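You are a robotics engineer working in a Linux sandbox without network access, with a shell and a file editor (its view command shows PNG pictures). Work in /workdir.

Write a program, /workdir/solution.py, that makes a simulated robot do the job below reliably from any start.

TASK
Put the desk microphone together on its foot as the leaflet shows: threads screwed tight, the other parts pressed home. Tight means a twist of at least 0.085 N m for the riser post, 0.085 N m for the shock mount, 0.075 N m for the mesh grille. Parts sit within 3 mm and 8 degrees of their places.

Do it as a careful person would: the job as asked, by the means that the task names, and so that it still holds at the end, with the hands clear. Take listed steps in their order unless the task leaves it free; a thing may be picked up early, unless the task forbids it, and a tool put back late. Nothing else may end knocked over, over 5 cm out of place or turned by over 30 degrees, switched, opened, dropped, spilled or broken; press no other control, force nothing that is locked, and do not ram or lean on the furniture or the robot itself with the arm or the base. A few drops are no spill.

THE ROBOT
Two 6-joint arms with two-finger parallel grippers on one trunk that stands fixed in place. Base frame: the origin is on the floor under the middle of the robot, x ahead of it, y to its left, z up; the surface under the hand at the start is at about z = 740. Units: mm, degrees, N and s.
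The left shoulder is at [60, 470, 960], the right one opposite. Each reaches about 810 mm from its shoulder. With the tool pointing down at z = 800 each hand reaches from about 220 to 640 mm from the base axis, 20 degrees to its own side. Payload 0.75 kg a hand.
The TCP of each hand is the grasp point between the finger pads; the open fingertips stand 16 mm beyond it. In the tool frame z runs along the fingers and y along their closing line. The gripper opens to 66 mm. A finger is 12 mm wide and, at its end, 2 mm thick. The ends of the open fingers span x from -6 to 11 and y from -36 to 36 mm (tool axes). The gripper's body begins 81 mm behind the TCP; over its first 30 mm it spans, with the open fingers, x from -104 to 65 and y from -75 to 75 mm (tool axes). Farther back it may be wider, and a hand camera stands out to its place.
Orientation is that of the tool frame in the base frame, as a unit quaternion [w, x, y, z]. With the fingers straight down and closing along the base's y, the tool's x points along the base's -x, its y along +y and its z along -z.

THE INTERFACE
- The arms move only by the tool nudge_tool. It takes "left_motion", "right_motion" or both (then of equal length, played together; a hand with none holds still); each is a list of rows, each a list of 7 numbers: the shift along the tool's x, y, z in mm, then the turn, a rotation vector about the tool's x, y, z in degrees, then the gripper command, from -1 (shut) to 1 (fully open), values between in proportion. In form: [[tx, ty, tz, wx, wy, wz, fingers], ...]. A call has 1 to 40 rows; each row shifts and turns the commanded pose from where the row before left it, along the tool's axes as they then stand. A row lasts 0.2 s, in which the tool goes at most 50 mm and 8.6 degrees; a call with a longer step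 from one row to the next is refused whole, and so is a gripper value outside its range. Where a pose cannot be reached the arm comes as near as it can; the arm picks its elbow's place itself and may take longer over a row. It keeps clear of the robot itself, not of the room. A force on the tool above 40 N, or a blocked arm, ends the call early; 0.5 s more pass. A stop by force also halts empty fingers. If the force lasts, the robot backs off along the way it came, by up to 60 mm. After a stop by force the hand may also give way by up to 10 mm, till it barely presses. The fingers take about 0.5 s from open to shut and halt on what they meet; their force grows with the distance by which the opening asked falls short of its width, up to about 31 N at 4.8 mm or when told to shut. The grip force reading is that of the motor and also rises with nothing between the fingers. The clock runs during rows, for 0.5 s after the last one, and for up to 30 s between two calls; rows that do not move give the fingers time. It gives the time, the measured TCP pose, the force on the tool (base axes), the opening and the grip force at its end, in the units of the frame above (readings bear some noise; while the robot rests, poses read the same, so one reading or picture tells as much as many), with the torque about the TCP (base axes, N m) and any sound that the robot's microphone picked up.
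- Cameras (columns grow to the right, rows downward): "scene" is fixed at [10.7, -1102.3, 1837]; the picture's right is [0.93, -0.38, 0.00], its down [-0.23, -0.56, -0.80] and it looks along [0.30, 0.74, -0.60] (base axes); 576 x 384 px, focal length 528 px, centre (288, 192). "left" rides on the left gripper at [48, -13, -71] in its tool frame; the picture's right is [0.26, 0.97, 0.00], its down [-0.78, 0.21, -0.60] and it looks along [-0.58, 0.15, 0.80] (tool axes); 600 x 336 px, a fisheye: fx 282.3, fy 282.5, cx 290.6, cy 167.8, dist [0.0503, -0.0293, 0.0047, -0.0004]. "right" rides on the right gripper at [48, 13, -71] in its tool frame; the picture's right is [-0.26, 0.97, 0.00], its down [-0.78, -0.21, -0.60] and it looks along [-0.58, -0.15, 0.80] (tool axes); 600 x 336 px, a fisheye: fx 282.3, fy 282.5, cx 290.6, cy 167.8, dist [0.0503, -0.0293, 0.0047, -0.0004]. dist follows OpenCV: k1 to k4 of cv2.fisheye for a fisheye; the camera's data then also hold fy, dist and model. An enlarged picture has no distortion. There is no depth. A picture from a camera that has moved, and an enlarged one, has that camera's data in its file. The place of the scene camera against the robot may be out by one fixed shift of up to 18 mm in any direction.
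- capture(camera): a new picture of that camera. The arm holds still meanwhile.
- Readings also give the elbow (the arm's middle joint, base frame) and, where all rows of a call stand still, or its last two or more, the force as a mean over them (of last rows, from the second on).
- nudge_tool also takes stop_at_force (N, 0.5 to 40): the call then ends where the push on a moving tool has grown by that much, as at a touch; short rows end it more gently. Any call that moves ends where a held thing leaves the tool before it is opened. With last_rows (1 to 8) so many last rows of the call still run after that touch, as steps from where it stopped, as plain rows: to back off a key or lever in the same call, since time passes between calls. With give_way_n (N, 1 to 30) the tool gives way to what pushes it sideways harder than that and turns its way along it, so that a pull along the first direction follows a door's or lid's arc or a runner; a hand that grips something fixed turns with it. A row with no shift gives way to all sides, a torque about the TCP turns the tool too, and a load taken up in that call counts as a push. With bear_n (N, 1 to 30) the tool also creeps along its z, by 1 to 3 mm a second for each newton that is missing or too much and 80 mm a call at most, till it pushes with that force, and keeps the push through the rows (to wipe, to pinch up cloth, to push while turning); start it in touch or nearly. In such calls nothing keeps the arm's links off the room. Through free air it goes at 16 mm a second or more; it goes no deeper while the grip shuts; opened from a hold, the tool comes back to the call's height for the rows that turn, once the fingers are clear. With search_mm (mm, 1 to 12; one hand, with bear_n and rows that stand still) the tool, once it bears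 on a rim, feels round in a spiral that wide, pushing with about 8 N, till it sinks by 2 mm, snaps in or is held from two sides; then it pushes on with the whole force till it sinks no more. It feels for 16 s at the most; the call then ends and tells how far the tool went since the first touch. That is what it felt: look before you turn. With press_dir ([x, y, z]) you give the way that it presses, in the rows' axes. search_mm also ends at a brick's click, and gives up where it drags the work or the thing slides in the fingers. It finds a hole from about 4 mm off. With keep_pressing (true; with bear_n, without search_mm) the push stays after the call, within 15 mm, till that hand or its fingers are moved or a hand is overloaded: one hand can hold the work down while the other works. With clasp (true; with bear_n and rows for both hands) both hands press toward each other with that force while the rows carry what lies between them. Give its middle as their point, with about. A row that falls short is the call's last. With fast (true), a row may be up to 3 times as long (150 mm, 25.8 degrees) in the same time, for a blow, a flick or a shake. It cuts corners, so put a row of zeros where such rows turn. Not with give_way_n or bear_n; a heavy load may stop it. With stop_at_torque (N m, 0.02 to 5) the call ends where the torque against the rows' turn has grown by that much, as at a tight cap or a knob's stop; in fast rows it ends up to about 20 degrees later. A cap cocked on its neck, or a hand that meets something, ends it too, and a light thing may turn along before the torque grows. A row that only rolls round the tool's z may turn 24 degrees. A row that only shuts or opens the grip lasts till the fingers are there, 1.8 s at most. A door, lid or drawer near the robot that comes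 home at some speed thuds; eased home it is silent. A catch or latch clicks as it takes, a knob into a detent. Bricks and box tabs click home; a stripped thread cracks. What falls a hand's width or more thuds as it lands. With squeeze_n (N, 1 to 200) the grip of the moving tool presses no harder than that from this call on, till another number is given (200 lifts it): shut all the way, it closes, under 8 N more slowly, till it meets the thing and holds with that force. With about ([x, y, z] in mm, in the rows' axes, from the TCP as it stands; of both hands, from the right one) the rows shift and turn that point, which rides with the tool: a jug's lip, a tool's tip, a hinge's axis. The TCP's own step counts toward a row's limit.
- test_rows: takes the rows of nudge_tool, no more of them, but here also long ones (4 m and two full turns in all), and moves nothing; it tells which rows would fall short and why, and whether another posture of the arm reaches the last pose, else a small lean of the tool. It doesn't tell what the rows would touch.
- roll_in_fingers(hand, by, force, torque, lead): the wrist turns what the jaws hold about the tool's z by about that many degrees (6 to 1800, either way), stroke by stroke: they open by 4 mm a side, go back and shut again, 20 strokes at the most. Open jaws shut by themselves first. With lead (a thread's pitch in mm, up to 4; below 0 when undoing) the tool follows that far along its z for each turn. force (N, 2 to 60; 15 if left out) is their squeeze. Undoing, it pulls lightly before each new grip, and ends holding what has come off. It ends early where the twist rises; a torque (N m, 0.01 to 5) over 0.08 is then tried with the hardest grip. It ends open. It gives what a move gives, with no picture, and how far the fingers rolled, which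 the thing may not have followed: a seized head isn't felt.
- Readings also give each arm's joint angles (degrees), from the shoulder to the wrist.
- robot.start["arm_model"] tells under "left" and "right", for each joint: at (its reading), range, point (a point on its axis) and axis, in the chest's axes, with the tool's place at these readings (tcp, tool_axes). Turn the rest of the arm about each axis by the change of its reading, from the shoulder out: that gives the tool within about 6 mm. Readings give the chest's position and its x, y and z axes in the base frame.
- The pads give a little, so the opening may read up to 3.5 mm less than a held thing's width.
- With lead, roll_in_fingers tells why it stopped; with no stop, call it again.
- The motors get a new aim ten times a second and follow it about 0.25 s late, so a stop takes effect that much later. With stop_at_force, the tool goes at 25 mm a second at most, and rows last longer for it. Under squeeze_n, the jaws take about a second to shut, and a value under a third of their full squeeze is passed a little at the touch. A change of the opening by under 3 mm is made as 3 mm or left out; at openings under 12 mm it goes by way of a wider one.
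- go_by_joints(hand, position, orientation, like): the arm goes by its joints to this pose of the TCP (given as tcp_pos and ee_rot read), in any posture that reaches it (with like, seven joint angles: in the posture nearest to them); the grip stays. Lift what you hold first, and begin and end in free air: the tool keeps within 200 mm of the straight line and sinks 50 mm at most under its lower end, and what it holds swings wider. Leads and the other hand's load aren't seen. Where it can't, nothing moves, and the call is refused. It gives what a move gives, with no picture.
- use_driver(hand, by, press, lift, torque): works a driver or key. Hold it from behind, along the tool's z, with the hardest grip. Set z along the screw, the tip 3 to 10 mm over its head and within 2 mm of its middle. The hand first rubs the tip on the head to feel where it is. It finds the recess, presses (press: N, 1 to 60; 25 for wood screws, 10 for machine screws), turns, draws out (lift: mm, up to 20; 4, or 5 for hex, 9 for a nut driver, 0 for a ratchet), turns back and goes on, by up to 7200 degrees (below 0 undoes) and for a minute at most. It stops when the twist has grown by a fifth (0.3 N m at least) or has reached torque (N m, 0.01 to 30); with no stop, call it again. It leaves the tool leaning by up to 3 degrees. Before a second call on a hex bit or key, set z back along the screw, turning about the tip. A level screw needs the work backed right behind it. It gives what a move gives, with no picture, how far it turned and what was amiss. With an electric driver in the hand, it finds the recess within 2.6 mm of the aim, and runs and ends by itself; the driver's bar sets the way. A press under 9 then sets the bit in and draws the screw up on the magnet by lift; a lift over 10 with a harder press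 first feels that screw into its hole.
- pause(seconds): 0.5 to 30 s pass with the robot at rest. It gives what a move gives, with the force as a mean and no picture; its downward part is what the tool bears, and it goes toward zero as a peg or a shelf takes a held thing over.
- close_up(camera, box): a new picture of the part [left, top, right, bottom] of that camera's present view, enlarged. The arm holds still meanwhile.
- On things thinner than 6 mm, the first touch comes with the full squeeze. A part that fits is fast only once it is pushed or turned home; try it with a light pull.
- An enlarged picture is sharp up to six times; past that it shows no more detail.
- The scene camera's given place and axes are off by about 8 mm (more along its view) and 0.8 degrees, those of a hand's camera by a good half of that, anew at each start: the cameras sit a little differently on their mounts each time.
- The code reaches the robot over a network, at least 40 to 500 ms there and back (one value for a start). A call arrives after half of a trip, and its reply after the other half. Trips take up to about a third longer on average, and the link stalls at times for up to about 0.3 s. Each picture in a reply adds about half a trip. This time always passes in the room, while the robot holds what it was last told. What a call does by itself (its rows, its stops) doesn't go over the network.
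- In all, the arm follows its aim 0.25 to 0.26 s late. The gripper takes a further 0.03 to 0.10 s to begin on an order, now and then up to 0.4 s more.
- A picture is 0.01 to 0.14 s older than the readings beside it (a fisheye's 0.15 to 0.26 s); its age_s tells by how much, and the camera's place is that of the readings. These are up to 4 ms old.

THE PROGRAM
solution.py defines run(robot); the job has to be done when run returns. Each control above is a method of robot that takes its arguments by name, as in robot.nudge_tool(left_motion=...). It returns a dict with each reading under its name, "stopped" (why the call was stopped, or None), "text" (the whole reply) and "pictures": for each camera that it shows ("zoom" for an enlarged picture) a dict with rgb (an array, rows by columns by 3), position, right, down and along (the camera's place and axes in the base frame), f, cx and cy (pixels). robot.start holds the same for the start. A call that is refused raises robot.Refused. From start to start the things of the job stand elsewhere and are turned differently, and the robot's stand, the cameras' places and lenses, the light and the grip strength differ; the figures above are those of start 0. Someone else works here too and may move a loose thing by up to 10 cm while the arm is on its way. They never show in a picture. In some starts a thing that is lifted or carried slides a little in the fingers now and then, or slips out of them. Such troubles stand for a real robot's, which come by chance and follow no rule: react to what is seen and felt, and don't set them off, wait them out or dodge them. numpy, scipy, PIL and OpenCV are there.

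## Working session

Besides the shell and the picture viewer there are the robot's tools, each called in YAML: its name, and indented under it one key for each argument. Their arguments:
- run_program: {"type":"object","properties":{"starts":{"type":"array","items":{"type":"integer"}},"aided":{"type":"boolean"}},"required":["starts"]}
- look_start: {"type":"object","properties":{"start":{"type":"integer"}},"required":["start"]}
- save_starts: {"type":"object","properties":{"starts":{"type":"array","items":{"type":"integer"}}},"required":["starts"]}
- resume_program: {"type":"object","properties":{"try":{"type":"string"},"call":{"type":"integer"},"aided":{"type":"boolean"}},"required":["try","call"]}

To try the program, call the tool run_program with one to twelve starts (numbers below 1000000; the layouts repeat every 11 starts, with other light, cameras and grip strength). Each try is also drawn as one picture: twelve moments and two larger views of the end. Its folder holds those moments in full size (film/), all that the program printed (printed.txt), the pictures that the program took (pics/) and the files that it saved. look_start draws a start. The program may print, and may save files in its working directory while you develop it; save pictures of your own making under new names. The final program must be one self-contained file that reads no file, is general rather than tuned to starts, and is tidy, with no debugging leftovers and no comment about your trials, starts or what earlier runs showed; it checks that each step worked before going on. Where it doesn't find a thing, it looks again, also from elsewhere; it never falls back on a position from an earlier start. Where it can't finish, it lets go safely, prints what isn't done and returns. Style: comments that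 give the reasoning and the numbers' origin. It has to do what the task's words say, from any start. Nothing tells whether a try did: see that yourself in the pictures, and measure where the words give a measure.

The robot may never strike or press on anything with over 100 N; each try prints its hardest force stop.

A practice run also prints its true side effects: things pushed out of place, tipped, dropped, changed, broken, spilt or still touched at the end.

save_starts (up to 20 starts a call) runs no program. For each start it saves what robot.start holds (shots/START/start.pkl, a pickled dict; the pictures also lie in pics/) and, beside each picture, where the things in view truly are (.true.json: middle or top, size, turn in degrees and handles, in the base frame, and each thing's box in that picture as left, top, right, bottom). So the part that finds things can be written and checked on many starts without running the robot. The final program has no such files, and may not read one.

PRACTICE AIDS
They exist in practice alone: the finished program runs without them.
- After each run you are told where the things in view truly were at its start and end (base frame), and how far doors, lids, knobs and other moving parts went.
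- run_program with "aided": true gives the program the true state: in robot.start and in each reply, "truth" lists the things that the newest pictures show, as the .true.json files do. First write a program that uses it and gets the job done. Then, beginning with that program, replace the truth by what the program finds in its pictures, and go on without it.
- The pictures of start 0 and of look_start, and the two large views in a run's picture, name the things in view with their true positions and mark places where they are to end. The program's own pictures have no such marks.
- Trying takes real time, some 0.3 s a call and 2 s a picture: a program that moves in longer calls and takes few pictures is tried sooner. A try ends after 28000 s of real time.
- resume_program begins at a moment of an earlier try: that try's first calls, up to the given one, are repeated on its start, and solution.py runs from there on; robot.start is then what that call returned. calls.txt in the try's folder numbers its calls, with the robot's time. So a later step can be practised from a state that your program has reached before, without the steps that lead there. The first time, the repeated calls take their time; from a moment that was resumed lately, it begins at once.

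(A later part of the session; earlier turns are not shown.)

View /workdir/start0/pics/000_scene.png

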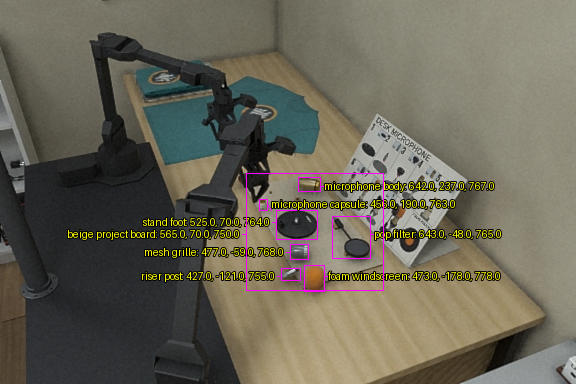

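```bash
cd /workdir && cat dev/gt.py; ls runs/023_start21 | head -30; sed -n 150,260p runs/023_start21/dbg.txt | cut -c1-220
```

```text
import sys; sys.path.insert(0,'/workdir/dev')
from util import *
np.set_printoptions(suppress=True,precision=2,linewidth=200)
def src(): 
    g=load_src(*[f[len('/workdir/'):] for f in sorted(glob.glob('/workdir/src/*.py'))]); g['say']=lambda *a:None; return g
TN={'foot':'stand foot','riser':'riser post','mount':'shock mount','body':'microphone body','capsule':'microphone capsule','grille':'mesh grille','foam':'foam windscreen','filter':'pop filter'}
def truths(d):
    L=pickle.load(open(d+'/log.pkl','rb')); T={}
    for n,kw,r in L:
        for t in r.get('truth') or []: T.setdefault(t['name'],[]).append(t)
    return T
if __name__=='__main__':
    G=src(); globals().update({k:v for k,v in G.items() if not k.startswith('__')}); out={}
    for s in range(11,22):
        d=f'runs/013_start{s}'; V=views(G,d); T=truths(d); board=pickle.load(open(d+'/cal.pkl','rb'))[0]
        off=np.r_[board[0][:2]-T['beige project board'][0]['centre'][:2],0]; out[s]={}; line=''
        for n in TN:
            a,t=T[TN[n]][0],T[TN[n]][-1]; moved=norm(np.subtract(a['centre'],t['centre']))>5; sh=SHAPES[n]; c=np.array(a['centre'])+off
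            W=sorted([v for v in V if v.free(v.project(c)) and (c-v.pose[0])@v.pose[1][:,2]>50],key=lambda v:norm(v.pose[0]-c))[:5]
            t=a
            if n=='foot': Rs=[about_z(t['yaw']+180)]
            elif n=='filter': Rs=[about_z(t['yaw'])@turn([90,0,0])]
            elif t['tilt']<20: Rs=[np.eye(3)]
            else: Rs=[about_z(t['yaw']+k)@turn([t['tilt'],0,0]) for k in (0,90,180,270)]
            P,sup=max((fit_pose(sh,(c-R@sh.middle,R),W) for R in Rs),key=lambda r:r[1])
            out[s][n]=P,sup,moved; line+=f" {n}:{sup:.2f}{'M' if moved else ''}({norm(P[0]+P[1]@sh.middle-c):.0f},{len(W)})"
        print(s,line,flush=True)
    pickle.dump(out,open('/workdir/dev/gt.pkl','wb'))
calls.txt
dbg.txt
film
film.png
log.pkl
pics
printed.txt
solution.py
state_123_begin_riser.pkl
state_176_begin_riser.pkl
state_217_hover_riser.pkl
state_286_begin_mount.pkl
state_316_hover_mount.pkl
state_329_begin_mount.pkl
state_395_begin_body.pkl
state_448_begin_body.pkl
state_499_hover_body.pkl
state_513_begin_capsule.pkl
state_556_hover_capsule.pkl
state_568_begin_grille.pkl
state_586_begin_grille.pkl
state_628_hover_grille.pkl
state_694_begin_foam.pkl
views.pkl
 470 100 study body 2 1.2 0.65 [455.93 333.67 740.28] [-0. -0.  1.] 78 <458 332 775 y-108 t0>
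 470 100 take body left [ 19.47  29.66 102.7   -0.32  47.43   7.77] 0.1 [ 0.  0. 45.]
 472 101   confirm body 0.69 [ 0.06 -0.09 -0.01] [-0. -0.  1.]
 477 101   at [ 0.79 -2.14  0.93] [ 2.4 -1.   2.3]
 478 101   width 37.1
 481 102   in hand body [0.82, 0.56, 0.46, 0.8, 0.38, 0.3] [ 1.5  -0.48  5.47] [-0.    0.01 -1.  ] was [1.21 0.   2.19] [ 0.  0. -1.] 36.9
 486 104   confirm foot 0.52 [-1.3   0.17 -0.51] [ 0. -0.  1.]
 492 104   hover 24.5 [ 0.19 -0.18  1.38] [62.57 38.97 64.04 -0.5  76.94  2.71]
 499 104   hover 18 [-0.06  0.55  0.35] [62.35 39.28 64.56  0.01 75.95  3.29]
 499 104 STATE hover_body 499
 500 104   down [ 0.64 -1.46 16.01] F [-1.7  5.5 12.9] Tz 0.00 w 36.9 <306 5 862 y-158 t0> <305 6 756 y-2 t0>
 501 104   searched [ 0.75 -1.82  3.87] F [ 0.47 -1.24  8.85] Tz -0.01 w 36.9 <306 5 850 y-159 t1> <305 6 756 y-2 t0> the left tool went since the first touch: [0.0, -0.5, -8.9] stopped in row 3 (left hand): it sank and 
 503 104   press 4 [ 0.91 -2.03  3.57] F [ 1.65 -3.95 15.77] Tz -0.02 w 36.9 <306 5 850 y-159 t2> <305 6 756 y-2 t0>
 504 104   press 10 [ 0.64 -1.63  2.69] F [-2.94  4.66 15.64] Tz 0.03 w 36.9 <306 5 849 y-159 t1> <305 6 756 y-2 t0> heard: snap
 505 104   press 16 [ 0.66 -1.55  2.58] F [ 1.63 -3.34 21.68] Tz -0.03 w 37.1 <306 5 849 y-159 t1> <306 6 756 y-2 t0>
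 506 104   press 22 [ 0.75 -1.34  2.47] F [-0.17 -0.25 25.43] Tz 0.01 w 36.9 <306 5 849 y-159 t1> <306 6 756 y-2 t0>
 513 106 check body 0.49 [ 1.5   0.49 -1.3 ] 1.8 foot [303.88   6.01 739.37] <306 6 849 y-159 t0> <306 6 756 y-2 t0>
 513 106 STATE begin_capsule 513
 518 108 study capsule 2 1.04 0.73 [ 441.62 -138.29  752.92] [-1.   -0.02 -0.  ] -91 <426 -140 753 y90 t91>
 518 108 take capsule right [ 53.84  37.98 102.89 -55.56  32.76 -81.52] 1.2 [ 0.  0. 20.]
 520 109   confirm capsule 0.71 [-0.28  0.01  0.3 ] [-1.   -0.01 -0.01]
 525 109   at [1.05 3.11 2.68] [-5.9 -5.9  4.7]
 526 109   width 24.3
 529 110   in hand capsule [0.56, 0.71, 0.39, 0.68, 0.52, 0.6] [ 6.49 -0.12  5.54] [-0.82 -0.   -0.57] was [4.18 0.   5.85] [-0.85 -0.   -0.53] 24.3
 533 110 put capsule [  24.31   48.37   91.97   49.21   77.64 -144.12] [ 1.02 -0.52 -0.68] [-7.6 -3.6  3.9]
 539 112 study capsule 2 1.17 0.75 [ 347.27 -180.03  740.19] [ 0.01 -0.    1.  ] 93 <347 -180 755 y76 t0>
 539 112 take capsule right [ 45.33  31.93 104.95   0.39  43.37  12.  ] 0.0 [ 0.  0. 20.]
 541 113   confirm capsule 0.85 [-0.05  0.37 -0.44] [0.01 0.   1.  ]
 544 113   at [-0.46  0.99 -0.26] [1.  0.9 3. ]
 545 113   width 24.4
 548 114   in hand capsule [0.92, 0.36, 0.18, 0.76, 0.86, 0.86] [ 2.9  -0.07  3.24] [-0.01 -0.   -1.  ] was [2.51 0.   3.37] [ 0.  0. -1.] 24.4
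 553 116   confirm foot 0.61 [ 0.45  0.2  -0.12] [0. 0. 1.]
 556 116   hover 14.0 [ 0.14 -0.71  0.73] [63.03 41.35 55.24 -0.01 83.15  3.74]
 556 116 STATE hover_capsule 556
 557 116   down [-0.04 -0.31  3.87] F [ 2.5  6.9 12.3] Tz 0.02 w 24.4 <305 7 895 y103 t2> <306 6 756 y-2 t0>
 558 116   press 4 [ 0.04 -0.32  2.98] F [ 3.02  7.87 15.32] Tz 0.02 w 24.4 <305 6 894 y103 t3> <306 6 756 y-2 t0>
 559 116   press 10 [-0.08 -0.61  1.87] F [ 1.51  4.2  16.25] Tz 0.02 w 24.4 <305 6 893 y103 t3> <306 6 756 y-2 t0>
 560 116   press 16 [-0.01 -0.81  1.87] F [-4.11 -4.99 16.61] Tz 0.05 w 24.4 <305 6 893 y103 t3> <306 6 756 y-2 t0>
 561 116   press 22 [ 0.06 -0.91  1.88] F [-2.15 -2.81 20.72] Tz 0.15 w 24.4 <305 6 893 y103 t3> <306 6 756 y-2 t0>
 568 118 check capsule 0.78 [-0.2  -0.14  1.37] 2.4 foot [304.12   6.37 739.88] <305 6 893 y103 t3> <306 6 756 y-2 t0>
 568 118 STATE begin_grille 568
 572 120 study grille 2 0.9 0.33 [ 517.86 -165.9   747.48] [-0.03 -0.09  1.  ] 85 <522 -170 768 y-92 t90>
 572 120 take grille right [ 32.65  49.77  66.45   3.82  59.53 -34.35] 0.1 [ 0.  0. 25.]
 574 121   confirm grille 0.4 [ 0.43  1.32 -0.23] [-0.03 -0.09  1.  ]
 577 121   at [-12.17  -0.26 -22.79] [-1.6 -5.1 17.4]
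 578 121 TROUBLE the right arm was stopped: stopped in row 1 (right hand): the force on the tool passed its limit at 40 N (the readings are from after the stop); the commanded pose is now the measured one
 586 123 study foot 2 1.19 0.4 [304.93   6.3  739.49] [-0.  0.  1.] -70 <306 6 756 y-2 t0>
 586 123 STATE begin_grille 586
 591 125 study grille 2 1.04 0.57 [ 549.96 -166.82  767.7 ] [-0.96 -0.28 -0.01] -164 <525 -175 768 y-75 t90>
 591 125 take grille right [  40.35   41.68   92.68  -50.97   27.38 -116.05] 2.9 [ 0.  0. 25.]
 594 126   confirm grille 0.5 [ 0.08  0.19 -0.34] [-0.96 -0.26 -0.02]
 596 126   at [ 0.67 -0.13 -0.88] [-7.  -4.3  4.2]
 597 126   width 37.8
 600 127   in hand grille [0.37, 0.64, 0.42, 0.39, 0.34, 0.35] [ 7.12 -0.16  7.6 ] [-0.83  0.   -0.55] was [3.01 0.   4.17] [-0.85 -0.   -0.53] 37.6
 603 127 put grille [  24.82   49.03   89.82   42.94   84.23 -147.11] [ 1.02 -0.1   0.54] [-7.5 -4.1  5.3]
 609 129 study grille 2 1.08 0.41 [ 331.86 -194.74  739.73] [ 0.02 -0.02  1.  ] 77 <332 -195 766 y-46 t0>
 609 129 take grille right [ 44.92  28.33 110.87   2.7   40.7  -44.2 ] 0.2 [ 0.  0. 25.]
 611 130   confirm grille 0.44 [ 0.29 -0.28 -0.3 ] [ 0.02 -0.03  1.  ]
 613 130   at [ 0.31 -0.57 -0.06] [1.7 1.3 3.3]
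 614 130   width 38.0
 617 131   in hand grille [0.59, 0.37, 0.53, 0.56, 0.35, 0.54] [ 3.2  -0.19  4.1 ] [-0.02  0.01 -1.  ] was [3.61 0.   3.52] [ 0.  0. -1.] 38.0
 622 133   confirm foot 0.64 [-0.21  0.21 -0.65] [-0. -0.  1.]
 626 133   hover 33.0 [-0.13  0.56  1.51] [62.77 40.02 52.73  0.52 86.42  2.67]
 628 133   hover 12 [ 0.54 -0.03 -0.07] [62.87 40.18 56.16  0.5  82.54  2.8 ]
 628 133 STATE hover_grille 628
 629 133   down [0.05 1.59 5.95] F [ 4.1  6.  17. ] Tz 0.10 w 38.0 <304 8 910 y-73 t1> <306 6 756 y-2 t0> stops so far: 1, the hardest at 40 N
 633 134   confirm grille 0.52 [ 0.67 -0.58 -0.31] [-0.01 -0.01  1.  ]
 636 134   width 38.9
 639 134   stroke 269 False 3.0 [0.35 0.62 5.07] F [-0.2  2.7  4. ] Tz -0.03 w 38.6 <306 7 905 y26 t0> <306 6 756 y-2 t0> stops so far: 1, the hardest at 40 N
 643 135   confirm grille 0.63 [ 0.19 -0.4  -1.91] [ 0.01 -0.    1.  ]
 646 135   width 38.7
 649 135   stroke 539 False 3.5 [ 0.97 -0.11  2.22] F [1.3 1.6 4.6] Tz -0.05 w 38.0 <306 7 904 y121 t0> <305 6 756 y-2 t0> stops so far: 1, the hardest at 40 N
 653 136   confirm grille 0.63 [-0.59 -0.01 -0.39] [0.01 0.01 1.  ]
 656 136   width 38.2
 659 136   stroke 809 False 2.3 [1.39 0.47 1.08] F [-0.9 -2.5  2.5] Tz -0.04 w 38.2 <306 7 903 y-148 t0> <305 6 756 y-2 t0> stops so far: 1, the hardest at 40 N
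 663 137   confirm grille 0.6 [-0.96 -0.65 -0.72] [-0.01  0.01  1.  ]
 669 137   width 38.1
 672 137   stroke 1078 False 2.6 [ 1.42 -0.12 -0.07] F [-3.3 -5.3  0.7] Tz -0.18 w 38.1 <306 7 903 y-57 t0> <305 6 756 y-2 t0> stops so far: 1, the hardest at 40 N
 676 138   confirm grille 0.59 [-0.88  0.15 -0.5 ] [-0.02  0.    1.  ]
 680 138   width 38.2
 683 138   stroke 1085 True 3.3 [ 0.25  0.31 -0.87] F [-3.  -5.3  0.2] Tz 0.15 w 38.2 <305 6 903 y-64 t0> <305 6 756 y-2 t0> stops so far: 1, the hardest at 40 N stopped in row 3 (right hand): the torque grew by the amou
 688 138   twist 0.247 -0.1 <305 6 903 y-67 t0>
 694 140 check grille 0.7 [-0.08 -0.38  0.09] 0.4 foot [304.47   6.89 739.32] <305 6 903 y-67 t0> <305 6 756 y-2 t0>
 694 140 STATE begin_foam 694
 698 142 study foam 2 1.06 0.56 [ 488.25 -252.38  748.17] [-0.  0.  1.] 90 <487 -254 778 y-111 t0>
 698 142 take foam right [27.36 39.61 84.68 -0.23 55.76 -2.82] 0.0 [ 0.  0. 32.]
 700 143   confirm foam 0.63 [0.42 0.06 0.4 ] [0. 0. 1.]
 710 143   at [-1.32 -1.42 -1.79] [2.  0.4 3.1]
 711 143   width 35.0
 711 143 TROUBLE the fingers shut to 35.0 mm on the foam
 719 145 study foot 2 1.17 0.56 [303.59   6.27 739.07] [0. 0. 1.] -108 <305 6 756 y-2 t0>
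 720 145 take foot right [46.17 56.87 66.75 40.17 82.11 49.42] 2.3 [0, 50, 24]
 722 146   confirm foot 0.42 [0.29 0.06 0.4 ] [0. 0. 1.]
 726 146   at [-2.18  0.56 -0.29] [4.2 1.3 2.1]
 727 146   width 15.1
 728 146   slid 2 [2.79 0.92 0.33] [-0.25 -0.08  0.02  0.32 -0.49 -0.03] [ 7.1 12.2 -3.2] 11.8
 735 148   not there foot 0.39 <384 -47 760 y-3 t4>
 741 151   searched foot 160 0.96 [384.36 -44.88 744.41] <384 -47 760 y-3 t4>
 745 153 study foot 2 1.05 0.57 [384.05 -45.89 744.05] [-0.07  0.    1.  ] 122 <384 -47 760 y-3 t4>
 745 153 TROUBLE there is no way to slide the foot
 750 155 study foot 2 1.07 0.57 [383.97 -45.84 743.95] [-0.07  0.    1.  ] 129 <384 -47 760 y-3 t4>
 751 155 take foot left [44.23 59.82 58.25 44.51 72.18 63.87] 2.2 [0, 50, 24]
 753 156   confirm foot 0.37 [ 0.82  0.2  -0.2 ] [-0.07 -0.    1.  ]
 755 156   at [0.8  0.2  0.03] [ 3.5 -3.   2.2]
 756 156   width 0.0
 756 156 TROUBLE the fingers shut to 0.0 mm on the foot
 764 158 study foot 2 1.1 0.59 [384.19 -45.78 743.64] [-0.07  0.    1.  ] -28 <384 -47 760 y-3 t4>
 764 158 take foot right [38.25 59.98 50.21 25.31 80.61 59.28] 1.4 [0, 50, 24]
 766 159   confirm foot 0.4 [-0.45 -0.41  0.27] [-0.07 -0.    1.  ]
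 769 159   at [ 0.21  0.16 -0.13] [3.7 1.7 1.6]
 770 159   width 0.0
```

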